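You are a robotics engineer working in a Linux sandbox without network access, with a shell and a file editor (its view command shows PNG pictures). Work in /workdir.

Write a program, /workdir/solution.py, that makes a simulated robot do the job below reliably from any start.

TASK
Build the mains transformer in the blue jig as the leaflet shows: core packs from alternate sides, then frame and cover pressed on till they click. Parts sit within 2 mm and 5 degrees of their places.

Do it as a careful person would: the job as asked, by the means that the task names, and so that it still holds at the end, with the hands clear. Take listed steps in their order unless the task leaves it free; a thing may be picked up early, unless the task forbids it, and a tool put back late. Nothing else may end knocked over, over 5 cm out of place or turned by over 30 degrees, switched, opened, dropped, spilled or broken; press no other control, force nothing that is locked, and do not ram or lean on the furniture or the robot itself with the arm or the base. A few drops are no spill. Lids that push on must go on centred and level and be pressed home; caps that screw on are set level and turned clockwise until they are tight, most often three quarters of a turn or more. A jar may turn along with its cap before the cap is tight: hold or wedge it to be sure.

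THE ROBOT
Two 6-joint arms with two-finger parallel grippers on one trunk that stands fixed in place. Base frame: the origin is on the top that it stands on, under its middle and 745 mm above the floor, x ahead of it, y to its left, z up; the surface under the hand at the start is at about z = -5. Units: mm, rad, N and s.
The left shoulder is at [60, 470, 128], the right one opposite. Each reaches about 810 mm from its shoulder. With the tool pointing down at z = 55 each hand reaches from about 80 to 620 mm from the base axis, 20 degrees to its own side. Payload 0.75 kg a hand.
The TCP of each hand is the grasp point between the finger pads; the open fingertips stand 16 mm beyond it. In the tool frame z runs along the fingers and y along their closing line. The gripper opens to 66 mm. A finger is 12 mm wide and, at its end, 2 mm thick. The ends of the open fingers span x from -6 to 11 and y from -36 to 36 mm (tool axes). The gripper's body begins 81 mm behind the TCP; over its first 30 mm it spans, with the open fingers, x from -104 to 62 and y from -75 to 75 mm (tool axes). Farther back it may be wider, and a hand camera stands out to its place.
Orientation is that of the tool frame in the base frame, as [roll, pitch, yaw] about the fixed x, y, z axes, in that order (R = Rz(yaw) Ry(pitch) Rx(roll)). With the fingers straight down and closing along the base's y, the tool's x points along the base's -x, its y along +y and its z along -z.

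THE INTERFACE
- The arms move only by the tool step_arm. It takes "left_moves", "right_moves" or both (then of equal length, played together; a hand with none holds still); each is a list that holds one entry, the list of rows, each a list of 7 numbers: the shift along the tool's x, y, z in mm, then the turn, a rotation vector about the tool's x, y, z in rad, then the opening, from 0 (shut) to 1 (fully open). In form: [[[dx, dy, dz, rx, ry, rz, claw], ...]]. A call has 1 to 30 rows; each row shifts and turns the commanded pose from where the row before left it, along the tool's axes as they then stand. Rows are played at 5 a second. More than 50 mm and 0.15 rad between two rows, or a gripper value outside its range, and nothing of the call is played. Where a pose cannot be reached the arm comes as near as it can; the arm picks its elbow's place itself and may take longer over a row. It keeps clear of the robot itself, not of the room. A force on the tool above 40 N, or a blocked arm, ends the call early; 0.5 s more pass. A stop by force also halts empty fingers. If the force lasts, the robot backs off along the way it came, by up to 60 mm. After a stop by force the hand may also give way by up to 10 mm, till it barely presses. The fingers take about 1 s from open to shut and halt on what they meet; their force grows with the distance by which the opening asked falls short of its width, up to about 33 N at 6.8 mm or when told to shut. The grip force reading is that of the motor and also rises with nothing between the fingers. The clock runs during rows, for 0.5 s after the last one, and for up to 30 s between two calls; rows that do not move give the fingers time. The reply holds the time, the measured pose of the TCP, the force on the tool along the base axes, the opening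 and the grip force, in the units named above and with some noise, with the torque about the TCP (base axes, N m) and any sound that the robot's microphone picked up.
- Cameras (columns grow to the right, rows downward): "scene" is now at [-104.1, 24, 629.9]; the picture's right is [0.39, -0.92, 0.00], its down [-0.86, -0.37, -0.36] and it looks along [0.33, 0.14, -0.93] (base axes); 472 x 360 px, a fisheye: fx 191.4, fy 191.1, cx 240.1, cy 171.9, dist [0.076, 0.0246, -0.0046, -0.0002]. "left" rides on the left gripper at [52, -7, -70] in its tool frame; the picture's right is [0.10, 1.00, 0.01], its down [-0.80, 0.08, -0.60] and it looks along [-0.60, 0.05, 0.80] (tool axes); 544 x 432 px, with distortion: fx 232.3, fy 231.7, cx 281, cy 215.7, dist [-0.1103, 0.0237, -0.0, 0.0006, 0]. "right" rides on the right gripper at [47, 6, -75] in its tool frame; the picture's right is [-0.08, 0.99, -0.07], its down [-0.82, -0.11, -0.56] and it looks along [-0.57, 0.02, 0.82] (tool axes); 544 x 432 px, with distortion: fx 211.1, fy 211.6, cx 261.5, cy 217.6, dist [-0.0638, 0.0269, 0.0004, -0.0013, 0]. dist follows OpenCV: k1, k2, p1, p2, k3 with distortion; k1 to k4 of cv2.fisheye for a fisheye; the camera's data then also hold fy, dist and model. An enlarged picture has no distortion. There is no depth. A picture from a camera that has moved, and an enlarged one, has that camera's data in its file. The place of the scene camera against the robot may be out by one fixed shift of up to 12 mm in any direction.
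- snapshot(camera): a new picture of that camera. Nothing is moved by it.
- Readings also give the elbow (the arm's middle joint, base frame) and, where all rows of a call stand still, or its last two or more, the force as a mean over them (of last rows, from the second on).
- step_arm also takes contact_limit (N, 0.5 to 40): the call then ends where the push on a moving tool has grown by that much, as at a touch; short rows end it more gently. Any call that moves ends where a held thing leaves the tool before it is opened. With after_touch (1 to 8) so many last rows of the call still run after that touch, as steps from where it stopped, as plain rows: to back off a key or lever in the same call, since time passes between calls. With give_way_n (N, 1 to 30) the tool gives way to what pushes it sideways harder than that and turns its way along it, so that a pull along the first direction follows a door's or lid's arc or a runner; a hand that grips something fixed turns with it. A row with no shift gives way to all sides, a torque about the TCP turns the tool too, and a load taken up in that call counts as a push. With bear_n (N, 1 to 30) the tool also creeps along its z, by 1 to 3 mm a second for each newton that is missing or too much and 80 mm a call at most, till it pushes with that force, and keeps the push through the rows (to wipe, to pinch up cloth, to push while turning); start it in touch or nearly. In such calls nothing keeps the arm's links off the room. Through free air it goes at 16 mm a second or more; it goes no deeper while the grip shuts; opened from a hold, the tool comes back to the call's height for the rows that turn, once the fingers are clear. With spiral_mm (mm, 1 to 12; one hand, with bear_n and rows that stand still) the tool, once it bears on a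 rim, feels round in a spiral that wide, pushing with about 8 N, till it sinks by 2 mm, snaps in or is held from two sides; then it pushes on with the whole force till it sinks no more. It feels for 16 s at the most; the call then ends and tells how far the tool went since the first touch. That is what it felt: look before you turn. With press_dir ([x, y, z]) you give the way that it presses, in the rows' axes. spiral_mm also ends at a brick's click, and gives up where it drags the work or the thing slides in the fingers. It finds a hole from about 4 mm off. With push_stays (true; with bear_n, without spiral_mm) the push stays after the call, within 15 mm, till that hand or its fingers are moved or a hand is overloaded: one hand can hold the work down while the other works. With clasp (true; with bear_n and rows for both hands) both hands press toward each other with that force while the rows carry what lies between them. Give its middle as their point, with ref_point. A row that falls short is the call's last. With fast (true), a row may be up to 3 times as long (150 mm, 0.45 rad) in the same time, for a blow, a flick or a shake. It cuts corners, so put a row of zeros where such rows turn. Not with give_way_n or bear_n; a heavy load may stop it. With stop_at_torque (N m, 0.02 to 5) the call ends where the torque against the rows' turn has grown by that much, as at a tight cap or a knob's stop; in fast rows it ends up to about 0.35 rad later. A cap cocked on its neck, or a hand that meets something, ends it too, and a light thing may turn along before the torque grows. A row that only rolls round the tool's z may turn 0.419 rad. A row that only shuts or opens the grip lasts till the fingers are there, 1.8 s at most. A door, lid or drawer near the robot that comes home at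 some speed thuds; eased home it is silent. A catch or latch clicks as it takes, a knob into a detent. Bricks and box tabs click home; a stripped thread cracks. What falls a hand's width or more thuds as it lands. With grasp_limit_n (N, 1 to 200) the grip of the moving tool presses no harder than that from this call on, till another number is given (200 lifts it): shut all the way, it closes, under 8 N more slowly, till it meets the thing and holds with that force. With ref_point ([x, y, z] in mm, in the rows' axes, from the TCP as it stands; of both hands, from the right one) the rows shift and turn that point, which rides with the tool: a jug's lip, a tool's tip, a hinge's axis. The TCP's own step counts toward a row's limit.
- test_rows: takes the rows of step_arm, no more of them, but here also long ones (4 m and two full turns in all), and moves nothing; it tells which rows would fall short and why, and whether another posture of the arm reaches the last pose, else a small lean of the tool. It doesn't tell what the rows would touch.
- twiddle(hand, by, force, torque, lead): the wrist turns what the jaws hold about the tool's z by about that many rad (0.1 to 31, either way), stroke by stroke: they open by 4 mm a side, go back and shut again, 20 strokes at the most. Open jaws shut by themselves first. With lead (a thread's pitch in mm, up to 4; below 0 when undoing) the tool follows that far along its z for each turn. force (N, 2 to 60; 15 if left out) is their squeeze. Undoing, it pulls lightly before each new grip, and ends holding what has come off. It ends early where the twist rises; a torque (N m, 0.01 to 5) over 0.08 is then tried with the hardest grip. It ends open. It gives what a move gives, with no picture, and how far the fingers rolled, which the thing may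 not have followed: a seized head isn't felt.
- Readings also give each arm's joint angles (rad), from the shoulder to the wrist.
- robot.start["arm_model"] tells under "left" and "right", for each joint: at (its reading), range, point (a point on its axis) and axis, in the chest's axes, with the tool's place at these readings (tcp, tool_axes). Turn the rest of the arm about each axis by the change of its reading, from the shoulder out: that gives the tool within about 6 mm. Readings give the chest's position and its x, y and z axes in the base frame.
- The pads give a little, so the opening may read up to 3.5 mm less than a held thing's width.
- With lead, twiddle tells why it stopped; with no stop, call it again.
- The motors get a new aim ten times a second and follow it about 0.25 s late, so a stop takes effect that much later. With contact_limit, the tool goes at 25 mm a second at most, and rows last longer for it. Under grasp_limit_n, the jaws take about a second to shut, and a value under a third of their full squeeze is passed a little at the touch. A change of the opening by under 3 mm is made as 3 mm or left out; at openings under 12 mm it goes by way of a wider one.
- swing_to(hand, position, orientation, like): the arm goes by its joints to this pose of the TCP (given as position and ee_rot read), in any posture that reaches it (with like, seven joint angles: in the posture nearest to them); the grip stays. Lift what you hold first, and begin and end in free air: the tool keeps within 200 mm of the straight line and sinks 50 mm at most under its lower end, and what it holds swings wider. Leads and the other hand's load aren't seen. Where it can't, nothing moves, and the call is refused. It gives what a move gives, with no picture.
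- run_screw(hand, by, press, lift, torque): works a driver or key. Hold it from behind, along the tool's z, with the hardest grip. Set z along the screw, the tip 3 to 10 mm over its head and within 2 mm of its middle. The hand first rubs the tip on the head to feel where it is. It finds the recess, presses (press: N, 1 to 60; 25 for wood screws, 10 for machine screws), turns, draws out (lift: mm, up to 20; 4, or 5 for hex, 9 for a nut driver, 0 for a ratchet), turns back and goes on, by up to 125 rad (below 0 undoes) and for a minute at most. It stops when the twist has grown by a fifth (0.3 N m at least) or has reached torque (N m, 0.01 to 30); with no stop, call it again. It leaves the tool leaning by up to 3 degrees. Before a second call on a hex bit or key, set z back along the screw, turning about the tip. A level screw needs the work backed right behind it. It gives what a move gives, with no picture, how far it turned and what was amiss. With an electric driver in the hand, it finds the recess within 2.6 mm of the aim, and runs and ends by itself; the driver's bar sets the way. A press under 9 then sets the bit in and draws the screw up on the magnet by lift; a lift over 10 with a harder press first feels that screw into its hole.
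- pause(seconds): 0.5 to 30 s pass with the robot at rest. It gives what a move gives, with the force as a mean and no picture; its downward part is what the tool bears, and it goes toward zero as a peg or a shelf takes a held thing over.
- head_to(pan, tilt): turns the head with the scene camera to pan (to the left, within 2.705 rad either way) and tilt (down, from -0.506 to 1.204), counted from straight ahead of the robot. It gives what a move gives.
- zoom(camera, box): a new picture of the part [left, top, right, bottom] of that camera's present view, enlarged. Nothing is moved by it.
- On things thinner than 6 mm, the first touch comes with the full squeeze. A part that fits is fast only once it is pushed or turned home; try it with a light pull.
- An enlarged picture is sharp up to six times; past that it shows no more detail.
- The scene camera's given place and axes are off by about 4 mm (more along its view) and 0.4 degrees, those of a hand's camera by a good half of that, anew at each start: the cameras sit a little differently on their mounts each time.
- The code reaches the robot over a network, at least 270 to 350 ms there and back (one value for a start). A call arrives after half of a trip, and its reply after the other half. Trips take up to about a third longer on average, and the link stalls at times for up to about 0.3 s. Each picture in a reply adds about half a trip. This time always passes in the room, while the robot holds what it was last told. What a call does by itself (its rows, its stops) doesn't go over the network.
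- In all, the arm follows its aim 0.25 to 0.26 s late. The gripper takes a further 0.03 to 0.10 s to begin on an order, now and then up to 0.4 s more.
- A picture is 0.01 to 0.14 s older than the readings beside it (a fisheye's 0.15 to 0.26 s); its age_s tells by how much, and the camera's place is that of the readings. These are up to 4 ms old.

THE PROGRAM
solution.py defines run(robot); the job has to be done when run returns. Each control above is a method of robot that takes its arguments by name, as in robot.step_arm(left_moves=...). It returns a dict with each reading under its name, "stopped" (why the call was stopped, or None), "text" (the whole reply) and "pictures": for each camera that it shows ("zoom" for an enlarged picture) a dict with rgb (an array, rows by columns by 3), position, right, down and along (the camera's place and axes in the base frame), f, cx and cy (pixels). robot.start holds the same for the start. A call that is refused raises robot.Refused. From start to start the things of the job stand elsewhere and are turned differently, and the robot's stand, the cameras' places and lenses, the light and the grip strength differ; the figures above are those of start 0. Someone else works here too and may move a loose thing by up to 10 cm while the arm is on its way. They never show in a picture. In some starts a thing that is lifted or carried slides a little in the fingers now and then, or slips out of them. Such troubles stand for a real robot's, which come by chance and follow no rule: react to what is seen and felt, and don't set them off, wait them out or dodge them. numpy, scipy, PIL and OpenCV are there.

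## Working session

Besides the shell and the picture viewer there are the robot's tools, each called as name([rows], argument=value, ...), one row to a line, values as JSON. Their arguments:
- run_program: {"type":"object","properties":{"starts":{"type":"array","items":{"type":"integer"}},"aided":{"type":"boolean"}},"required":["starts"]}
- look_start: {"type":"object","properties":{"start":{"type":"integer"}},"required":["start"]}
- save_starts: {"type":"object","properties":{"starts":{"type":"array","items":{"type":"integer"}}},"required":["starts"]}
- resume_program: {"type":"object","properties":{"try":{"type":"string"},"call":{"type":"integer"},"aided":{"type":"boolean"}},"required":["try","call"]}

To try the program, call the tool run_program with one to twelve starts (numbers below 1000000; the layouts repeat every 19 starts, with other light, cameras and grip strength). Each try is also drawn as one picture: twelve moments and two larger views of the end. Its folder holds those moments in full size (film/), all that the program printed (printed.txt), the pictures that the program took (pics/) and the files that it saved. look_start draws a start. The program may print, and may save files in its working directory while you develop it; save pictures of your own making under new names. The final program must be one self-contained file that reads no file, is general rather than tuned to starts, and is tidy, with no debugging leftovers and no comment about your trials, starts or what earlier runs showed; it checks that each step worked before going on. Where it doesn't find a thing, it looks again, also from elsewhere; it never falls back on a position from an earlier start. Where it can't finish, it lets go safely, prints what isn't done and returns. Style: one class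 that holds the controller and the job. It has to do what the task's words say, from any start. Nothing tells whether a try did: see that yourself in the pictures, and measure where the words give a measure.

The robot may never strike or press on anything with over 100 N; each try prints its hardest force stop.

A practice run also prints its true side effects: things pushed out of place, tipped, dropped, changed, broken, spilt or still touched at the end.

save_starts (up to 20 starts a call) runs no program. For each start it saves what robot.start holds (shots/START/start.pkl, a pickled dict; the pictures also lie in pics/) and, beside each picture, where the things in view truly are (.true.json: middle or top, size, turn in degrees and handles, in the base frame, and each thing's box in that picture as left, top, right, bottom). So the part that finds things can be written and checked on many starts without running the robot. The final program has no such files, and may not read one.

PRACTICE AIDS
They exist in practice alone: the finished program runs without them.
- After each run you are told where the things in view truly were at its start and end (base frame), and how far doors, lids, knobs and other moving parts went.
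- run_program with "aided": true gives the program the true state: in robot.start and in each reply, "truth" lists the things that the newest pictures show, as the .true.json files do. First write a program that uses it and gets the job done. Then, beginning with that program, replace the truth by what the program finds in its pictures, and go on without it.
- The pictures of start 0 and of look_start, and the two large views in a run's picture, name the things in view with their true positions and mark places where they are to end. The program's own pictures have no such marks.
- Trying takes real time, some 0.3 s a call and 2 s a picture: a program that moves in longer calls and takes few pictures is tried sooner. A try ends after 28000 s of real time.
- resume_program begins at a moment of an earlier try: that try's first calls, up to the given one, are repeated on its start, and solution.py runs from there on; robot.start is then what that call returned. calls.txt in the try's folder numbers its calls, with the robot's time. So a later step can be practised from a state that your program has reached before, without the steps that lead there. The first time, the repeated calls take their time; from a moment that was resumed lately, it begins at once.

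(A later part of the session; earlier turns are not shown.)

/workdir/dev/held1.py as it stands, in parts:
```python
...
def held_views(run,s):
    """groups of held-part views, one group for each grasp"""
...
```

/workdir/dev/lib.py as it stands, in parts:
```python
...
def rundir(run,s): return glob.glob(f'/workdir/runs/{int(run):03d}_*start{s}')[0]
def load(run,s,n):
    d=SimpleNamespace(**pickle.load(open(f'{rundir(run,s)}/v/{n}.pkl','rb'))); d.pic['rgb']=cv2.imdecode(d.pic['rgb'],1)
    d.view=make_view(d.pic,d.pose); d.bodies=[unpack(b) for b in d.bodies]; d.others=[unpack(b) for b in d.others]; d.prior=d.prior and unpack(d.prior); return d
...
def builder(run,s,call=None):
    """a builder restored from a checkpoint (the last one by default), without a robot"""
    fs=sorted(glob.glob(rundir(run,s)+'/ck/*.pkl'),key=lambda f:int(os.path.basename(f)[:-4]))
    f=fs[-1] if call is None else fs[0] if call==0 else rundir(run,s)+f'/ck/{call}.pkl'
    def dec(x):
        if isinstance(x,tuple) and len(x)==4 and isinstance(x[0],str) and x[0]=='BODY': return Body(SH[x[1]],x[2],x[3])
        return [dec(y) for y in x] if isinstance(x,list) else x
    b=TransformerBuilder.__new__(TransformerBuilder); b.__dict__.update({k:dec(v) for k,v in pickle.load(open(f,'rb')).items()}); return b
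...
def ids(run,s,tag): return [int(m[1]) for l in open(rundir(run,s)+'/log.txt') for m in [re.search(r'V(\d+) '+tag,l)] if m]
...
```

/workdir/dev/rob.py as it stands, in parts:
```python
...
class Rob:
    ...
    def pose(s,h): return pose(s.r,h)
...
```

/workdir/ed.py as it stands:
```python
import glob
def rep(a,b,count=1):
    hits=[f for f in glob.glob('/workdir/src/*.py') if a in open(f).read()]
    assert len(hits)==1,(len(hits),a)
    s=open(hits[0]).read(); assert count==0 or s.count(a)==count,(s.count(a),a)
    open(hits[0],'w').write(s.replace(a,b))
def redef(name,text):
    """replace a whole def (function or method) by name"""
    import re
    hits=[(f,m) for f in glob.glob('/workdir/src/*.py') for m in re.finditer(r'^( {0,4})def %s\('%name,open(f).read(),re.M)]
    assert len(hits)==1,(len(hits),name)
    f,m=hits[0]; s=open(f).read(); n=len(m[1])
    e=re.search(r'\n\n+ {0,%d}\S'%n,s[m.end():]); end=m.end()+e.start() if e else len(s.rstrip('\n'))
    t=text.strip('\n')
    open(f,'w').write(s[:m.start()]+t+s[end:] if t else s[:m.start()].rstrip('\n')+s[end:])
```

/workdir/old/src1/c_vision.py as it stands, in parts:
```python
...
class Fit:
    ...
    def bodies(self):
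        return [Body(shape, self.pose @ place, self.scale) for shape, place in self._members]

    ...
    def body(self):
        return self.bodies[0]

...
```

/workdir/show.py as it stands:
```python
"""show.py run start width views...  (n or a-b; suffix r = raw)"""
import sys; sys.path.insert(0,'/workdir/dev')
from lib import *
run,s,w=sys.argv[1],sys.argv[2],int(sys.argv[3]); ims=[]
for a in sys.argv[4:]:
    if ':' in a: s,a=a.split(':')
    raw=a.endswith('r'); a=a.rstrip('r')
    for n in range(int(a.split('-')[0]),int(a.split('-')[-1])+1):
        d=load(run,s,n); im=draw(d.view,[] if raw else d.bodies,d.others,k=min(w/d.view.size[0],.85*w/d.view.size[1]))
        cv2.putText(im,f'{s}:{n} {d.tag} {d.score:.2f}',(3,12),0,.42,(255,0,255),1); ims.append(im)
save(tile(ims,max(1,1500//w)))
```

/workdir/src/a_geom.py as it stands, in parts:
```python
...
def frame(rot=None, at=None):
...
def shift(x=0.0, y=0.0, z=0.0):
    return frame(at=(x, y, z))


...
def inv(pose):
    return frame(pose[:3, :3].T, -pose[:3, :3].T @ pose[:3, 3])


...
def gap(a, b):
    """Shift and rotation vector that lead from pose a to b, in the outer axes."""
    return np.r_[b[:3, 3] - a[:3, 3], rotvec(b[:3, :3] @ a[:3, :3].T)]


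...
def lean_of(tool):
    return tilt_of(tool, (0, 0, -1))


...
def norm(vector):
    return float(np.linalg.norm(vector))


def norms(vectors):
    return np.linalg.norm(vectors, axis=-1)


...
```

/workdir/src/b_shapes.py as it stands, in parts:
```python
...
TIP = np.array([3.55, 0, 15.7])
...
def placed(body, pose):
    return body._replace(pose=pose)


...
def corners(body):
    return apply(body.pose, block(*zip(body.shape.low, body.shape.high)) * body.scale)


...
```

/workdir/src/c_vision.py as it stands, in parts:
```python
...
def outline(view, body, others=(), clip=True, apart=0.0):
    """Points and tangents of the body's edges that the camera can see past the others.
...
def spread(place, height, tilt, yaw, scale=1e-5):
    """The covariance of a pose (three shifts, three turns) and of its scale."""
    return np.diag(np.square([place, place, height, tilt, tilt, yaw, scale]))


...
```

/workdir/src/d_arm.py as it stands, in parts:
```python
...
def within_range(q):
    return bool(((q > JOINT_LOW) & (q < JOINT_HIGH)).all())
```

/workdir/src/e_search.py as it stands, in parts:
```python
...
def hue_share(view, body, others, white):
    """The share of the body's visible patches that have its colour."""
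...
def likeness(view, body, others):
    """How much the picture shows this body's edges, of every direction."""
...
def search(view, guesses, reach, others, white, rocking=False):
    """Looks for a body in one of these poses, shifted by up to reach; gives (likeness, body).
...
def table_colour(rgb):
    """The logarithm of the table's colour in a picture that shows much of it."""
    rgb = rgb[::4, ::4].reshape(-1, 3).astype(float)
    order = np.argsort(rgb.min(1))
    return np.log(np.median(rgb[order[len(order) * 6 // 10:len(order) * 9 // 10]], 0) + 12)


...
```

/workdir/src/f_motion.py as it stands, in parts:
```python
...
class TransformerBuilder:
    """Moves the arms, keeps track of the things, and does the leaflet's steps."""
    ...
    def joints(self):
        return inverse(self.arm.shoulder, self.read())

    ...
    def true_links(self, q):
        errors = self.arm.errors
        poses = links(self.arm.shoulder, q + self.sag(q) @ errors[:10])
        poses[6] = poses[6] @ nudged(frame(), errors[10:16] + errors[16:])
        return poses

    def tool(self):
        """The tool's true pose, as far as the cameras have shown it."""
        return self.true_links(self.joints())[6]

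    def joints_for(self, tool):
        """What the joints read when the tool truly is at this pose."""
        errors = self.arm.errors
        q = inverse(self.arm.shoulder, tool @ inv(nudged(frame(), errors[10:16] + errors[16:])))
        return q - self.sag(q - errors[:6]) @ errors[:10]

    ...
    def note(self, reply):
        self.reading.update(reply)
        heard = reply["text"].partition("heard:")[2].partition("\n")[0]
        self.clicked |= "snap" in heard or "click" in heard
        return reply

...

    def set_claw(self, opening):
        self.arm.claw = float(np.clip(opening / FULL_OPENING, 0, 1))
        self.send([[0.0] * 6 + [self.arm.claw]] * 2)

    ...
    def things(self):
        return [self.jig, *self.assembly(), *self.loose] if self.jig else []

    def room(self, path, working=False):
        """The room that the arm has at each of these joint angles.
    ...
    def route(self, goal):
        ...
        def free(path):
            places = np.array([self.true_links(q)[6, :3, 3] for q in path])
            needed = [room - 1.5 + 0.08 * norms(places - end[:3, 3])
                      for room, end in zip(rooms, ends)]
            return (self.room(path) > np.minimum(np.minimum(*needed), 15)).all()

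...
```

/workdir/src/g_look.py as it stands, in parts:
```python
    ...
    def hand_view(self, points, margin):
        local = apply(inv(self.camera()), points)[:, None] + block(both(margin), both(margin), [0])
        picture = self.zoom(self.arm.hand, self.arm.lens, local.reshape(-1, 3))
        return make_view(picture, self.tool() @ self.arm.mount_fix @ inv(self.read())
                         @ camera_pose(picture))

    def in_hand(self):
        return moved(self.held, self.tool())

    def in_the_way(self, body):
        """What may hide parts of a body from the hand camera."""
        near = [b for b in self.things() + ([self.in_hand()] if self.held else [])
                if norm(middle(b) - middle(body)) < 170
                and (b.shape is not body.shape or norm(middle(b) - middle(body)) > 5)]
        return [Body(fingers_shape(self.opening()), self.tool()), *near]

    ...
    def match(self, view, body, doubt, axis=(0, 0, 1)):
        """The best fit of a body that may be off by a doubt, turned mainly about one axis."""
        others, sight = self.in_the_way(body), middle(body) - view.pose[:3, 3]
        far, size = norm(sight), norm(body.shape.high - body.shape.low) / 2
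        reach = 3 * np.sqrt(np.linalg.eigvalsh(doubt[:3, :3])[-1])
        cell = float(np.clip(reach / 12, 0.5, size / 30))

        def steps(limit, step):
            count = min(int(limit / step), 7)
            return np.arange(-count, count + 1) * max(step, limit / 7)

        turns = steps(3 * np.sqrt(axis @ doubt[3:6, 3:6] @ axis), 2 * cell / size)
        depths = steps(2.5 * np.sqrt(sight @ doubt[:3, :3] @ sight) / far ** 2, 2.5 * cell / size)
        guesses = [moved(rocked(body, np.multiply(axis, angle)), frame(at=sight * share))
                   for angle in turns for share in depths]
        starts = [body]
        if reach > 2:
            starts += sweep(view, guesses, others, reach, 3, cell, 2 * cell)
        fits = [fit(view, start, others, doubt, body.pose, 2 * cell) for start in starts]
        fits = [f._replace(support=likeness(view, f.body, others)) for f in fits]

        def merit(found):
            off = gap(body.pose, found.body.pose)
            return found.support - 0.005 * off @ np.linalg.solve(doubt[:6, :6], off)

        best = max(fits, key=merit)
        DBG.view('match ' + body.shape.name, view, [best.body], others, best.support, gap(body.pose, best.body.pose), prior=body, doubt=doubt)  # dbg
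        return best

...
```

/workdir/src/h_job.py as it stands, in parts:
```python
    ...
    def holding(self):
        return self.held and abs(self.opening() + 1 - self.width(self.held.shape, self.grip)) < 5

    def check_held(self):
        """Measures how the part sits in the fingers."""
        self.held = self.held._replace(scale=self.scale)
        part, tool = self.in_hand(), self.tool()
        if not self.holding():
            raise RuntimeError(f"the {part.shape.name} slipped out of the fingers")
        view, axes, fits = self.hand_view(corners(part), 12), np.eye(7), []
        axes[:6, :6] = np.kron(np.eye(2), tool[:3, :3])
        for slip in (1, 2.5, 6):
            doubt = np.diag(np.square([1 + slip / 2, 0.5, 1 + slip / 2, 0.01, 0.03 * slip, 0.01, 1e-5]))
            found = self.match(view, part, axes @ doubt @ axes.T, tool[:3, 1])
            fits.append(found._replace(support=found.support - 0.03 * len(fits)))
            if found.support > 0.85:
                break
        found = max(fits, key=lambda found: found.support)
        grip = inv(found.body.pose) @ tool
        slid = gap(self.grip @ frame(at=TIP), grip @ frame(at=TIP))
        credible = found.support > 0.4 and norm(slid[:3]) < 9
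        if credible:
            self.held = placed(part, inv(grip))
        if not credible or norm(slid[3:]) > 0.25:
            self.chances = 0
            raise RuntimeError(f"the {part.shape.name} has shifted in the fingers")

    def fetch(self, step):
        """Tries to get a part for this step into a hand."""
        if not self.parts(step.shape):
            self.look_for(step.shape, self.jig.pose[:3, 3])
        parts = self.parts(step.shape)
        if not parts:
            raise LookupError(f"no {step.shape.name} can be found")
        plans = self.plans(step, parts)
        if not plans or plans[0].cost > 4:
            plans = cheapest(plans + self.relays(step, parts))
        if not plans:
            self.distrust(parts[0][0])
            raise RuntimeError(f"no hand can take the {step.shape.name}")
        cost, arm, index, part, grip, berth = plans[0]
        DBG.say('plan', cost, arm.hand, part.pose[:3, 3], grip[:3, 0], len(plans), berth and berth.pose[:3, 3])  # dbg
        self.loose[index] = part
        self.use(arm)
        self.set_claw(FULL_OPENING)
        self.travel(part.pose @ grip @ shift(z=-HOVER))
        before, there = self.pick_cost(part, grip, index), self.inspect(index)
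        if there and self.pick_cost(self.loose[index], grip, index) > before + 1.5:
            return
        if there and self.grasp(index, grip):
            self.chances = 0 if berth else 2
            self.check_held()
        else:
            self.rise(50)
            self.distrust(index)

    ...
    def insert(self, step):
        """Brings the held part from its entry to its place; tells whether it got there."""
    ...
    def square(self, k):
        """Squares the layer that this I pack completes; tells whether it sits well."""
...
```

View /workdir/pics/m.png

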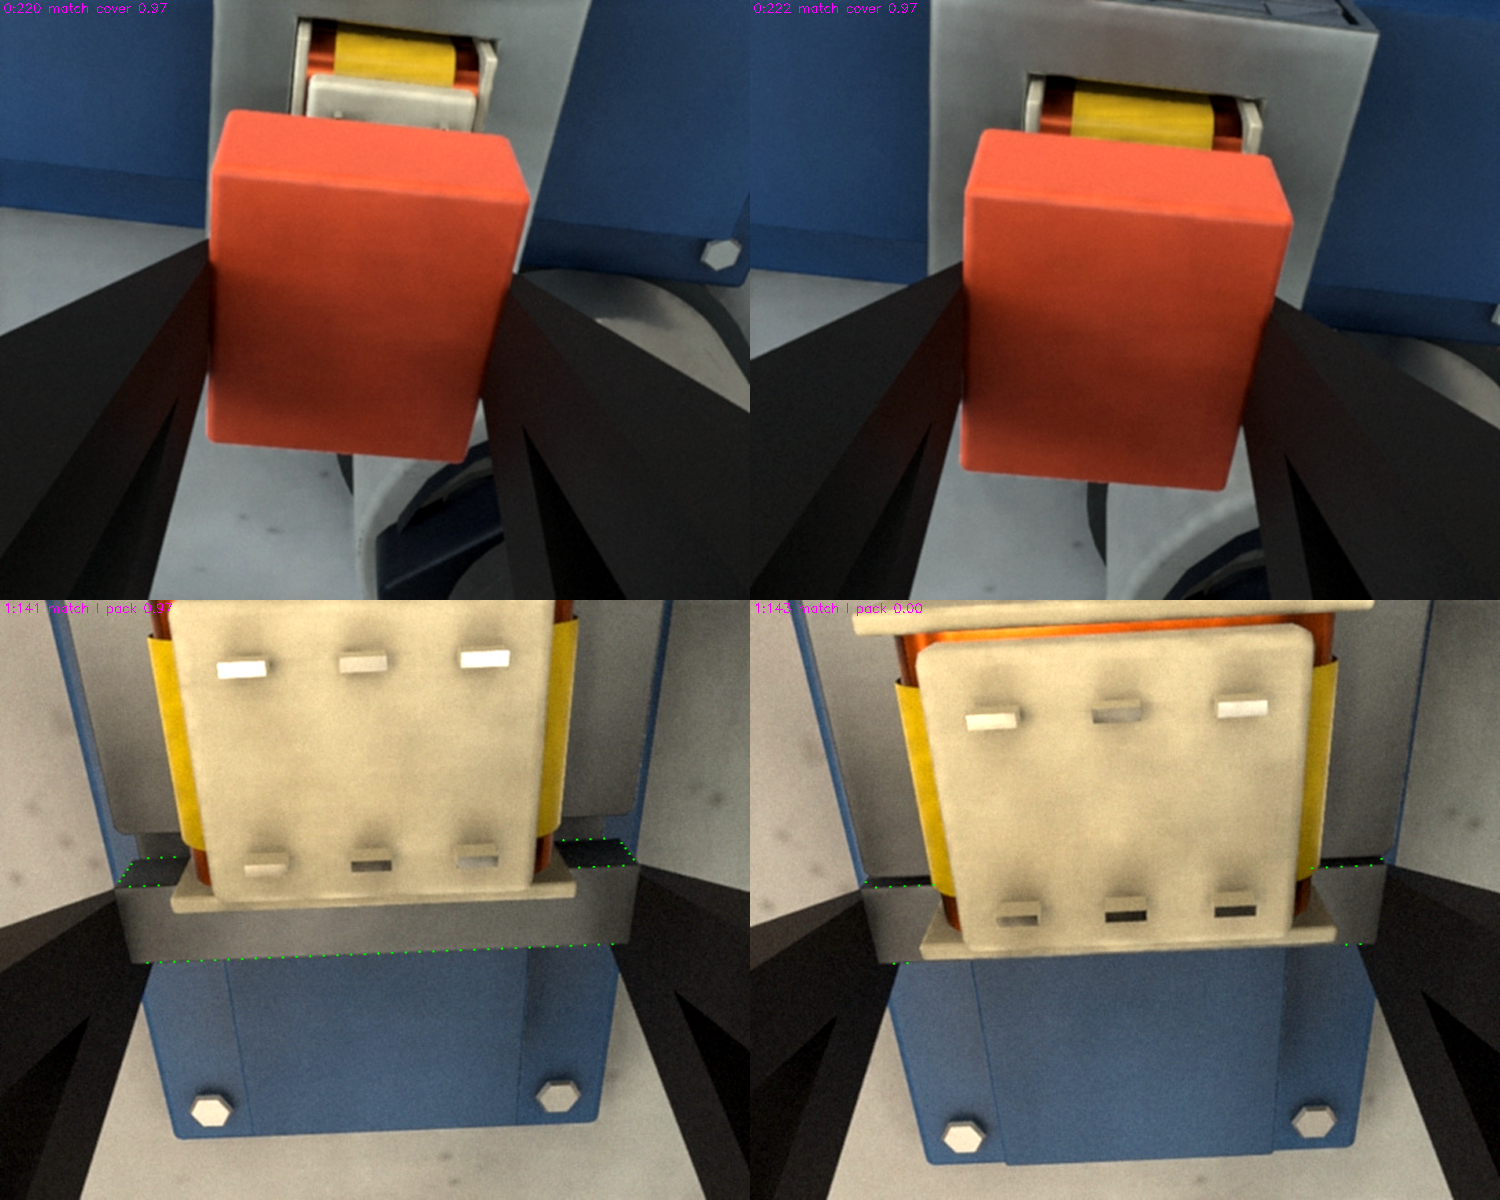

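```bash
cd /workdir && cat > dev/creep.py <<'EOF'
import sys; sys.path.insert(0,'/workdir/dev')
from lib import *
for s in (0,13,5,1):
    R=[]
    for n in ids(31,s,'match'):
        d=pickle.load(open(f'{rundir(31,s)}/v/{n}.pkl','rb'))
        R.append(np.r_[n,(inv(d['others'][0][1])@d['pose'])[:3,3],d['pic'].get('age_s',0)])
    R=np.array(R)
    e=np.array([min(norm(r[1:4]-np.median(R[norms(R[:,1:4]-r[1:4])<4][:,1:4],0)),99) for r in R])
    print(s,len(e),np.percentile(e,[50,80,90,95,99]),[(int(R[k,0]),round(e[k],1)) for k in np.where(e>.4)[0]])
print(d['pic'].keys())
EOF
python dev/creep.py; grep -n "zoom" runs/031_start0/calls.txt | head -3; sed -n 713,718p runs/031_start0/calls.txt | cut -c1-200; ls runs/031_start0
```

```text
0 205 [0.27 0.38 0.47 0.49 0.94] [(4, np.float64(0.4)), (40, np.float64(0.4)), (41, np.float64(0.4)), (42, np.float64(0.4)), (43, np.float64(0.4)), (46, np.float64(1.0)), (57, np.float64(0.5)), (58, np.float64(0.5)), (59, np.float64(0.5)), (67, np.float64(0.4)), (74, np.float64(0.5)), (75, np.float64(0.5)), (76, np.float64(0.5)), (77, np.float64(0.5)), (87, np.float64(0.6)), (88, np.float64(0.6)), (95, np.float64(0.4)), (97, np.float64(0.4)), (98, np.float64(0.4)), (100, np.float64(0.6)), (106, np.float64(0.5)), (122, np.float64(0.4)), (123, np.float64(0.5)), (124, np.float64(0.5)), (166, np.float64(0.6)), (170, np.float64(0.5)), (175, np.float64(0.4)), (176, np.float64(0.4)), (177, np.float64(0.4)), (208, np.float64(0.5)), (209, np.float64(0.5)), (210, np.float64(0.5)), (211, np.float64(0.5)), (216, np.float64(0.4)), (217, np.float64(0.7)), (218, np.float64(0.7)), (219, np.float64(0.7)), (222, np.float64(0.9)), (223, np.float64(0.9))]
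13 209 [0.28 0.44 0.69 1.03 1.69] [(3, np.float64(0.7)), (25, np.float64(0.6)), (32, np.float64(0.5)), (33, np.float64(0.5)), (34, np.float64(0.5)), (35, np.float64(0.5)), (49, np.float64(0.5)), (60, np.float64(1.9)), (61, np.float64(1.9)), (78, np.float64(0.7)), (89, np.float64(0.5)), (90, np.float64(0.5)), (91, np.float64(0.5)), (93, np.float64(1.0)), (94, np.float64(1.0)), (95, np.float64(1.0)), (108, np.float64(1.1)), (116, np.float64(0.4)), (117, np.float64(0.4)), (129, np.float64(1.7)), (130, np.float64(1.7)), (131, np.float64(1.7)), (132, np.float64(1.1)), (144, np.float64(1.3)), (145, np.float64(0.8)), (146, np.float64(0.8)), (147, np.float64(0.8)), (148, np.float64(0.8)), (149, np.float64(1.3)), (156, np.float64(0.5)), (158, np.float64(0.4)), (159, np.float64(0.4)), (168, np.float64(1.5)), (169, np.float64(1.5)), (171, np.float64(1.0)), (172, np.float64(1.0)), (173, np.float64(0.6)), (176, np.float64(0.6)), (177, np.float64(0.7)), (178, np.float64(0.7)), (179, np.float64(0.5)), (191, np.float64(0.4)), (192, np.float64(0.4)), (228, np.float64(0.4)), (229, np.float64(0.4))]
5 189 [0.28 0.47 0.64 0.94 1.23] [(11, np.float64(0.4)), (28, np.float64(0.5)), (51, np.float64(1.3)), (52, np.float64(1.2)), (53, np.float64(1.2)), (66, np.float64(0.4)), (75, np.float64(0.5)), (76, np.float64(0.5)), (88, np.float64(0.6)), (96, np.float64(0.6)), (97, np.float64(0.6)), (112, np.float64(0.5)), (113, np.float64(0.6)), (123, np.float64(0.4)), (126, np.float64(0.5)), (127, np.float64(0.5)), (130, np.float64(0.8)), (131, np.float64(0.8)), (132, np.float64(0.8)), (133, np.float64(0.8)), (135, np.float64(0.6)), (136, np.float64(0.6)), (137, np.float64(0.6)), (138, np.float64(0.6)), (140, np.float64(0.4)), (151, np.float64(0.4)), (153, np.float64(0.5)), (154, np.float64(0.6)), (156, np.float64(0.5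)), (157, np.float64(0.5)), (158, np.float64(0.5)), (171, np.float64(0.7)), (172, np.float64(0.7)), (177, np.float64(0.6)), (178, np.float64(0.7)), (179, np.float64(0.5)), (180, np.float64(0.5)), (181, np.float64(0.5)), (182, np.float64(0.5)), (184, np.float64(1.0)), (185, np.float64(1.0)), (186, np.float64(1.0)), (187, np.float64(1.0)), (200, np.float64(1.0)), (201, np.float64(1.0)), (202, np.float64(1.0)), (210, np.float64(0.9)), (211, np.float64(0.9))]
1 207 [0.29 0.4  0.52 0.72 0.92] [(10, np.float64(0.8)), (47, np.float64(0.4)), (63, np.float64(0.9)), (78, np.float64(0.5)), (79, np.float64(0.4)), (80, np.float64(0.4)), (81, np.float64(0.4)), (82, np.float64(0.4)), (88, np.float64(0.4)), (89, np.float64(0.4)), (90, np.float64(0.5)), (91, np.float64(1.3)), (101, np.float64(0.4)), (108, np.float64(0.8)), (109, np.float64(0.9)), (110, np.float64(0.9)), (111, np.float64(0.9)), (112, np.float64(0.5)), (113, np.float64(0.4)), (114, np.float64(0.4)), (115, np.float64(0.4)), (116, np.float64(0.4)), (157, np.float64(0.6)), (158, np.float64(0.6)), (159, np.float64(0.6)), (160, np.float64(0.7)), (162, np.float64(0.7)), (163, np.float64(0.7)), (164, np.float64(0.7)), (165, np.float64(0.7)), (175, np.float64(0.5)), (178, np.float64(0.6)), (179, np.float64(0.6)), (186, np.float64(0.9)), (187, np.float64(0.9)), (201, np.float64(1.0)), (208, np.float64(0.5)), (209, np.float64(0.5)), (210, np.float64(0.5)), (211, np.float64(0.5)), (221, np.float64(0.4)), (222, np.float64(0.4)), (223, np.float64(0.4)), (231, np.float64(0.4)), (232, np.float64(0.4))]
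dict_keys(['position', 'right', 'down', 'along', 'f', 'cx', 'cy', 'age_s', 'rgb'])
7:7 12.8 s zoom
11:11 23.3 s zoom
12:12 23.9 s zoom
713 1562.8 s step_arm
714 1565.6 s step_arm
715 1565.8 s zoom
716 1566.4 s zoom
717 1569.2 s step_arm
718 1571.8 s step_arm
calls.txt
ck
film
film.png
log.txt
moves.txt
pics
printed.txt
solution.py
v
```

```bash
cd /workdir && cat > dev/way1.py <<'EOF'
import sys; sys.path.insert(0,'/workdir/dev')
from lib import *
def why(b,q):
    out={}
    F,J,B,L=b.fixtures,b.jig,b.built,b.loose
    th=b.things()
    for x in F+th:
        b.fixtures=[x] if any(x is f for f in F) else []; b.things=lambda:[] if b.fixtures else [x]
        out[x.shape.name]=min(out.get(x.shape.name,999),round(float(b.room([q])[0]),1))
    b.fixtures=F; del b.things
    return sorted(out.items(),key=lambda t:t[1])[:3]
if __name__=='__main__':
  for a in sys.argv[2:]:
    s,c=a.split(':')
    b=builder(sys.argv[1],s,int(c)); goal=b.arm.refused[-1]; q=b.joints()
    print(s,c,b.arm.hand,b.held and b.held.shape.name,'start',q,b.tool()[:3,3],lean_of(b.tool()).round(2),why(b,q),'\n   goal',goal,b.true_links(goal)[6,:3,3],why(b,goal))
    for t in (b.tool(),b.true_links(goal)[6]):
        print('   up',[(h,float(b.room([b.joints_for(shift(z=h)@t)])[0].round(1)),within_range(b.joints_for(shift(z=h)@t))) for h in (0,10,20,40,70,130,200)])
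EOF
python dev/way1.py 31 1:183 1:301 3:159 3:198 0:524 0:525
```

```text
1 183 left None start [-1.49  0.07  2.07 -0.02  0.6   0.1 ] [93.36 67.64 74.86] 0.36 [('coil', 14.3), ('E pack', 16.8), ('I pack', 17.1)] 
   goal [-1.39  0.35  1.63 -0.19  1.17 -1.32] [102.28  43.4   75.43] [('E pack', 19.9), ('I pack', 20.0), ('coil', 20.5)]
   up [(0, 14.3, True), (10, 14.4, True), (20, 14.4, True), (40, 19.3, True), (70, 48.2, True), (130, 73.2, True), (200, 88.8, True)]
   up [(0, 19.9, True), (10, 20.5, True), (20, 20.4, True), (40, 22.1, True), (70, 50.6, True), (130, 86.1, True), (200, 105.8, True)]
1 301 right None start [1.48 0.61 1.16 0.04 1.39 1.43] [98.24 39.07 82.35] 0.02 [('coil', 13.4), ('E pack', 17.6), ('I pack', 18.3)] 
   goal [ 0.   -0.3   1.6   0.    1.84  0.  ] [ 315.19 -472.75  313.21] [('arm stand', 167.9), ('pole', 174.9), ('leaflet', 174.9)]
   up [(0, 13.4, True), (10, 13.4, True), (20, 13.5, True), (40, 26.8, True), (70, 52.3, True), (130, 69.4, True), (200, 81.5, False)]
   up [(0, 167.9, True), (10, 168.5, True), (20, 170.3, True), (40, 171.9, True), (70, 176.5, False), (130, 167.3, False), (200, 163.4, False)]
3 159 left None start [-1.3   0.46  1.48 -0.03  1.19 -2.33] [180.01  23.23  63.74] 0.01 [('E pack', 14.9), ('coil', 15.7), ('jig', 23.2)] 
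   goal [ 0.   -0.3   1.6   0.    1.84  0.  ] [311.67 474.66 312.3 ] [('leaflet', 89.9), ('arm stand', 166.3), ('pole', 181.5)]
   up [(0, 14.9, True), (10, 15.6, True), (20, 15.6, True), (40, 19.9, True), (70, 46.8, True), (130, 91.2, True), (200, 86.4, True)]
   up [(0, 89.9, True), (10, 91.2, True), (20, 92.6, True), (40, 96.0, True), (70, 102.5, False), (130, 124.4, False), (200, 142.9, False)]
3 198 right None start [ 1.34  0.68  1.1  -0.05  1.35 -2.8 ] [190.49  39.07  63.43] 0.01 [('E pack', 14.4), ('I pack', 14.6), ('coil', 15.3)] 
   goal [ 0.   -0.3   1.6   0.    1.84  0.  ] [ 311.83 -463.33  314.03] [('I pack', 159.4), ('arm stand', 165.7), ('short rest', 168.1)]
   up [(0, 14.4, True), (10, 15.2, True), (20, 15.2, True), (40, 19.1, True), (70, 45.9, True), (130, 105.9, True), (200, 133.2, False)]
   up [(0, 159.4, True), (10, 159.7, True), (20, 160.0, True), (40, 160.7, True), (70, 161.8, False), (130, 164.0, False), (200, 161.8, False)]
0 524 right E pack start [ 1.92  0.34  1.76 -0.03  1.03 -2.55] [-78.22 -79.98  44.14] 0.01 [('pole', 18.3), ('arm stand', 18.9), ('leaflet', 18.9)] 
   goal [ 1.42  0.5   1.36 -0.03  1.26 -2.54] [134.35   5.9   83.01] [('coil', 13.4), ('I pack', 16.2), ('E pack', 16.5)]
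   up [(0, 18.3, True), (10, 17.4, True), (20, 16.4, True), (40, 13.3, True), (70, 6.2, True), (130, -8.1, True), (200, -16.0, True)]
   up [(0, 13.4, True), (10, 13.6, True), (20, 15.4, True), (40, 35.0, True), (70, 64.6, True), (130, 91.0, True), (200, 114.8, False)]
0 525 right E pack start [ 1.92  0.3   1.72 -0.03  1.1  -2.56] [-78.07 -80.76  70.21] 0.0 [('pole', 16.3), ('arm stand', 16.7), ('leaflet', 16.7)] 
   goal [ 1.42  0.5   1.36 -0.03  1.26 -2.54] [134.35   5.9   83.01] [('coil', 13.4), ('I pack', 16.2), ('E pack', 16.5)]
   up [(0, 16.3, True), (10, 14.7, True), (20, 12.4, True), (40, 7.6, True), (70, 0.4, True), (130, -12.4, True), (200, -13.6, True)]
   up [(0, 13.4, True), (10, 13.6, True), (20, 15.4, True), (40, 35.0, True), (70, 64.6, True), (130, 91.0, True), (200, 114.8, False)]
```

```bash
cd /workdir && rm -rf old/src4 && cp -r src old/src4 && cat > /tmp/e1.py <<'EOF'
import sys; sys.path.insert(0,'/workdir')
from ed import *
rep("""            needed = [room - 1.5 + 0.08 * norms(places - end[:3, 3])
""","""            needed = [min(room, 0.7 * room) - 1.5 + 0.08 * norms(places - end[:3, 3])
""")
rep('''    def set_claw(self, opening):''','''    def steady(self):
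        """Lets the arm come to rest, so that the readings hold for the next picture."""
        self.note(self.robot.pause(seconds=0.5))

    def set_claw(self, opening):''')
redef('check_held','''
    def check_held(self, play=0.2):
        """Measures how the part sits in the fingers, where it may have slid down or turned."""
        self.steady()
        self.held = self.held._replace(scale=self.scale)
        part, tool = self.in_hand(), self.tool()
        if not self.holding():
            raise RuntimeError(f"the {part.shape.name} slipped out of the fingers")
        view, axes, fits = self.hand_view(corners(part), 12), np.eye(7), []
        if len(outline(view, part, self.in_the_way(part))[0]) < 40:
            return
        axes[:6, :6] = np.kron(np.eye(2), tool[:3, :3])
        for aside, pitch in ((play, 0.025), (4, 0.18)):
            doubt = np.diag(np.square([aside, play / 2, aside, 0.01, pitch, 0.01, 0]))
            found = self.match(view, part, axes @ doubt @ axes.T + spread(0, 3, 0, 0), tool[:3, 1])
            fits.append(found._replace(support=found.support - 0.06 * len(fits)))
            if found.support > 0.8:
                break
        found = max(fits, key=lambda found: found.support)
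        grip = inv(found.body.pose) @ tool
        slid = gap(self.grip @ frame(at=TIP), grip @ frame(at=TIP))
        credible = found.support > 0.4 and norm(slid[:3]) < 14
        if credible:
            self.held = placed(part, inv(grip))
        if not credible or norm(slid[3:]) > 0.25:
            self.chances = 0
            raise RuntimeError(f"the {part.shape.name} has shifted in the fingers")
''')
rep("""        fits = [f._replace(support=likeness(view, f.body, others)) for f in fits]

        def merit(found):
            off = gap(body.pose, found.body.pose)
            return found.support - 0.005 * off @ np.linalg.solve(doubt[:6, :6], off)

        best = max(fits, key=merit)
""","""
        def merit(seen):
            off = gap(body.pose, seen.pose)
            return likeness(view, seen, others) - 0.005 * off @ np.linalg.solve(doubt[:6, :6], off)

        best = max((f._replace(support=merit(f.body)) for f in fits), key=lambda f: f.support)
""")
rep("""            self.chances = 0 if berth else 2
            self.check_held()""","""            self.chances = 0 if berth else 2
            self.check_held(0.8)""")
EOF
python /tmp/e1.py && cat > dev/held2.py <<'EOF'
from held1 import *
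run=sys.argv[1]
for s in sys.argv[2:]:
    b=builder(run,s); b.steady=lambda:None; b.holding=lambda:True
    M=np.array([(inv(d['others'][0][1])@d['pose'])[:3,3] for n in ids(run,s,'match') for d in [pickle.load(open(f'{rundir(run,s)}/v/{n}.pkl','rb'))]])
    for g in held_views(run,s):
        d0=load(run,s,g[0][0]); r0=inv(d0.others[0].pose)@d0.prior.pose; line=''
        b.held=placed(d0.prior,r0); b.grip=inv(r0)
        c=frame(at=inv(r0)[:3,:3]@(TIP-r0[:3,3]))
        for k,ns in enumerate(g):
            d=load(run,s,ns[0]); t=d.others[0].pose; m=(inv(t)@d.pose)[:3,3]; t=t@frame(at=m-np.median(M[norms(M-m)<3],0))
            b.scale=d.prior.scale; b.tool=lambda:t; b.hand_view=lambda *a:d.view; b.in_the_way=lambda x:[placed(d.others[0],t),*d.others[1:]]
            sc=[]
            def match(*a): f=TransformerBuilder.match(b,*a); sc.append(f.support); return f
            b.match=match
            try: b.check_held(*([] if k else [0.8]))
            except RuntimeError as e: line+=' !!'
            o=gap(r0@c,b.held.pose@c)*U
            line+=f' |{"/".join("%.2f"%x for x in sc)} {o[0]:+.1f} {o[1]:+.1f} {o[2]:+.1f} p{o[4]:+.1f}'
        print(s,g[0][0],d0.prior.shape.name[:3],line[:250])
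EOF
cd dev && python held2.py 31 0 13 1 | grep -v 'E p'
```

```text
0 31 coi  |0.77/0.77 -0.5 -0.0 -0.4 p+0.3 |0.86 -0.3 -0.0 -0.4 p+0.3 |0.82 -0.2 +0.1 -0.5 p+0.3 |0.82 -0.2 -0.0 -0.5 p+0.3
0 67 I p  |0.97 -1.7 +0.0 +0.5 p-0.5 |0.91 -1.3 +0.0 +0.2 p-0.4 |0.97 -1.0 +0.0 -0.5 p-0.4 | -1.0 +0.0 -0.5 p-0.4
0 100 I p  |0.94 -0.2 +0.0 +0.5 p+0.1
0 107 I p  |0.91 +0.0 +0.0 -0.6 p-2.1 |0.96 -0.1 +0.0 -0.5 p+0.1 |0.97 +0.0 -0.0 -0.8 p-0.3 |0.96 +0.1 -0.0 -1.0 p-0.4 |0.99 +0.1 -0.0 -0.8 p-0.3
0 139 I p  |0.97 -0.8 +0.0 -0.1 p-0.6 |0.91 -0.5 +0.0 -0.4 p+0.0 |0.89 -0.4 +0.0 -0.8 p-0.4 | -0.4 +0.0 -0.8 p-0.4 | -0.4 +0.0 -0.8 p-0.4 | -0.4 +0.0 -0.8 p-0.4
0 185 I p  |0.95 +0.0 +0.0 +1.0 p-0.1
0 190 I p  |0.89 -0.4 +0.0 +0.7 p-2.6 |0.95 -0.4 +0.0 +0.3 p-0.2 |0.95 -0.3 +0.0 +0.0 p-0.5 | -0.3 +0.0 +0.0 p-0.5
0 203 fra  |0.81 +0.7 -0.1 -0.2 p+0.3 |0.85 +0.7 -0.1 -0.2 p+0.1 |0.84 +0.8 -0.1 -0.0 p+0.4
0 217 cov  |0.98 -0.1 +0.2 +0.2 p-0.7 |0.87 -0.0 -0.1 +3.9 p-0.8 |0.87 +0.1 -0.4 +3.7 p-0.6 |0.90 +0.2 -0.1 +6.0 p+0.4 |0.97 -0.0 -0.1 +6.1 p+0.6
13 27 coi  |0.85 -0.4 -0.4 +0.0 p+0.1 |0.85 -0.4 -0.3 -0.1 p+0.2 |0.84 -0.3 -0.4 -0.0 p+0.2 |0.85 -0.4 -0.3 -0.1 p+0.1 |0.85 -0.4 -0.3 -0.1 p+0.0
13 63 I p  |0.97 -0.3 +0.0 +0.7 p-0.7 |0.97 -0.2 +0.0 +0.6 p-0.4 |1.00 -0.2 +0.0 +0.3 p-0.5 |0.99 -0.3 -0.0 +0.6 p-0.3
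13 97 I p  |0.97 -0.1 +0.0 +0.1 p-0.2 |0.95 -0.6 -0.0 +1.2 p+0.1 |0.99 -0.5 -0.0 +1.4 p+0.3 |0.99 -0.4 -0.0 +0.9 p+0.2
13 133 I p  |0.97 -0.9 -0.0 +1.2 p-0.9 |0.96 -0.8 -0.0 +1.4 p-0.7 |0.97 -1.0 -0.0 +1.3 p-1.3 |0.97 -0.9 -0.0 +1.4 p-1.0
13 180 I p  |0.95 +0.4 +0.0 +0.6 p-0.6 |0.96 +0.4 +0.0 +0.6 p+0.3 |0.95 +0.4 +0.0 +0.3 p+0.3 |0.97 +0.5 +0.0 -0.0 p+0.5 | +0.5 +0.0 -0.0 p+0.5 | +0.5 +0.0 -0.0 p+0.5 |0.98 +0.3 +0.0 +0.3 p+0.4 |0.94 +0.3 +0.0 +0.3 p+0.4 |0.98 +0.4 +0.0 +0.3 p-0.0
13 213 fra  |0.89 -0.2 -0.3 +0.0 p-0.1 |0.89 -0.1 -0.2 +0.0 p-0.3 |0.91 -0.2 -0.2 +0.1 p-0.4
13 224 cov  |0.99 +0.3 +0.0 -1.0 p-0.9
13 227 cov  |0.99 -0.6 -0.3 -0.1 p-0.6 |0.99 -0.5 -0.2 -0.1 p-0.8 |1.00 -0.6 -0.3 -0.1 p-0.5
1 31 coi  |0.90 +0.2 +0.4 -0.1 p+0.4 |0.93 +0.1 +0.5 -0.2 p+0.3 |0.91 +0.2 +0.5 -0.1 p+0.3 |0.83 +0.1 +0.5 -0.2 p+0.1 |0.90 +0.1 +0.4 -0.2 p+0.2
1 63 I p  |0.98 +0.2 +0.0 +1.1 p-0.5 |0.95 +0.3 +0.0 +1.3 p-0.3 |0.98 +0.4 +0.0 +1.3 p-0.4 |0.97 +0.2 -0.0 +1.0 p-0.8
1 101 I p  |0.98 +0.3 -0.0 +0.5 p+0.2 |0.94 +0.3 -0.0 +0.6 p+0.2 |0.97 +0.5 -0.0 +0.2 p+0.2 |0.92 +0.6 -0.0 +0.3 p+0.2
1 138 I p  |0.93 +0.0 +0.1 +0.1 p-0.0 |0.92 -0.4 +0.2 +1.6 p-1.4 |0.96 -0.4 +0.2 +1.7 p-1.7 | -0.4 +0.2 +1.7 p-1.7
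1 150 I p  |0.98 -0.1 -0.0 +0.1 p-0.0 |0.97 -0.1 -0.0 +0.0 p+0.1 |0.98 -0.0 -0.0 +0.2 p+0.5 |0.85 +0.2 +0.0 -0.2 p+0.8
1 196 I p  |0.95 +0.1 -0.0 +0.3 p+0.1
1 201 I p  |0.99 +0.1 +0.0 +0.8 p-0.1 |0.97 +0.2 +0.0 +0.7 p+0.6 |0.94 +0.4 -0.0 +0.3 p+0.6 | +0.4 -0.0 +0.3 p+0.6
1 214 fra  |0.90 +0.3 +0.5 -0.9 p-0.5 |0.82 +0.0 +0.5 +6.1 p-0.2 |0.84 +0.1 +0.5 +6.1 p-0.6
1 226 cov  |0.98 -0.6 +0.3 -0.1 p-0.3 |0.98 -0.8 +0.2 -0.3 p-0.3 |0.97 -0.7 +0.1 -0.3 p-0.5
```

```bash
cd /workdir && cat > dev/loose1.py <<'EOF'
from held1 import *
run=sys.argv[1]; R={}
for s in sys.argv[2:]:
    on=False; last=None
    for l in open(rundir(run,s)+'/log.txt'):
        if ' plan ' in l: on=True
        if ' closed ' in l: on=False
        m=re.search(r'\[(\d+)\] V(\d+) match (.*?) \d',l)
        if m and on and m[1]!=last and m[3]!='jig':
            last=m[1]; d=load(run,s,m[2]); h=hue_share(d.view,d.bodies[0],d.others,table_colour(d.view.picture['rgb']))
            off=gap(d.prior.pose,d.bodies[0].pose); pen=0.005*off@np.linalg.solve(d.doubt[:6,:6],off)
            R.setdefault(m[3],[]).append((round(d.score-pen,2),round(h,2),s,m[2]))
for k,v in R.items():
    print(k,len(v),'low support',[f'{a} {b} {c}:{d}' for a,b,c,d in sorted(v)[:8]],'\n  low hue',[f'{a} {b} {c}:{d}' for a,b,c,d in sorted(v,key=lambda t:t[1])[:9]])
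EOF
cd dev && python loose1.py 31 0 1 3 5 6 13; cd ..; python show.py 31 13 500 149 150 5:147-150
```

```text
coil 12 low support ['0.86 1.0 6:28', '0.87 1.0 5:28', '0.89 1.0 5:29', '0.9 0.86 13:25', '0.9 1.0 13:26', '0.91 1.0 0:30', '0.91 1.0 6:29', '0.92 0.83 0:29'] 
  low hue ['0.92 0.83 0:29', '0.93 0.86 1:29', '0.9 0.86 13:25', '0.92 0.89 3:30', '0.91 1.0 0:30', '0.93 1.0 1:30', '0.92 1.0 3:31', '0.87 1.0 5:28', '0.89 1.0 5:29']
E pack 66 low support ['0.14 0.22 0:164', '0.15 0.39 1:117', '0.19 0.33 3:106', '0.19 0.5 3:104', '0.2 0.28 1:171', '0.76 1.0 3:45', '0.77 1.0 1:83', '0.77 1.0 13:46'] 
  low hue ['0.14 0.22 0:164', '0.2 0.28 1:171', '0.19 0.33 3:106', '0.15 0.39 1:117', '0.19 0.5 3:104', '0.83 0.78 0:120', '0.86 0.78 1:42', '0.93 0.78 5:108', '0.88 0.83 3:109']
I pack 65 low support ['0.12 0.43 3:163', '0.15 0.77 0:132', '0.31 0.0 13:173', '0.32 0.88 13:125', '0.34 0.06 1:188', '0.47 0.83 13:174', '0.5 0.0 13:167', '0.51 0.0 1:185'] 
  low hue ['0.51 0.0 1:185', '0.5 0.0 13:167', '0.52 0.0 13:170', '0.31 0.0 13:173', '0.34 0.06 1:188', '0.12 0.43 3:163', '0.97 0.67 1:100', '0.15 0.77 0:132', '0.47 0.83 13:174']
frame 12 low support ['0.77 0.67 6:157', '0.85 0.5 5:194', '0.85 0.58 0:202', '0.87 0.42 13:212', '0.89 0.67 3:186', '0.89 0.83 1:213', '0.89 0.92 6:156', '0.9 0.92 5:193'] 
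  low hue ['0.87 0.42 13:212', '0.85 0.5 5:194', '0.85 0.58 0:202', '0.94 0.58 3:185', '0.89 0.67 3:186', '0.77 0.67 6:157', '0.94 0.83 1:212', '0.89 0.83 1:213', '0.9 0.92 5:193']
cover 16 low support ['0.97 1.0 0:216', '0.97 1.0 13:223', '0.98 1.0 0:215', '0.98 1.0 13:222', '0.98 1.0 13:225', '0.98 1.0 13:226', '0.98 1.0 6:172', '0.99 1.0 1:224'] 
  low hue ['0.98 1.0 0:215', '0.97 1.0 0:216', '0.99 1.0 1:224', '0.99 1.0 1:225', '0.99 1.0 3:195', '0.99 1.0 3:196', '0.99 1.0 5:203', '0.99 1.0 5:204', '1.0 1.0 6:168']
```

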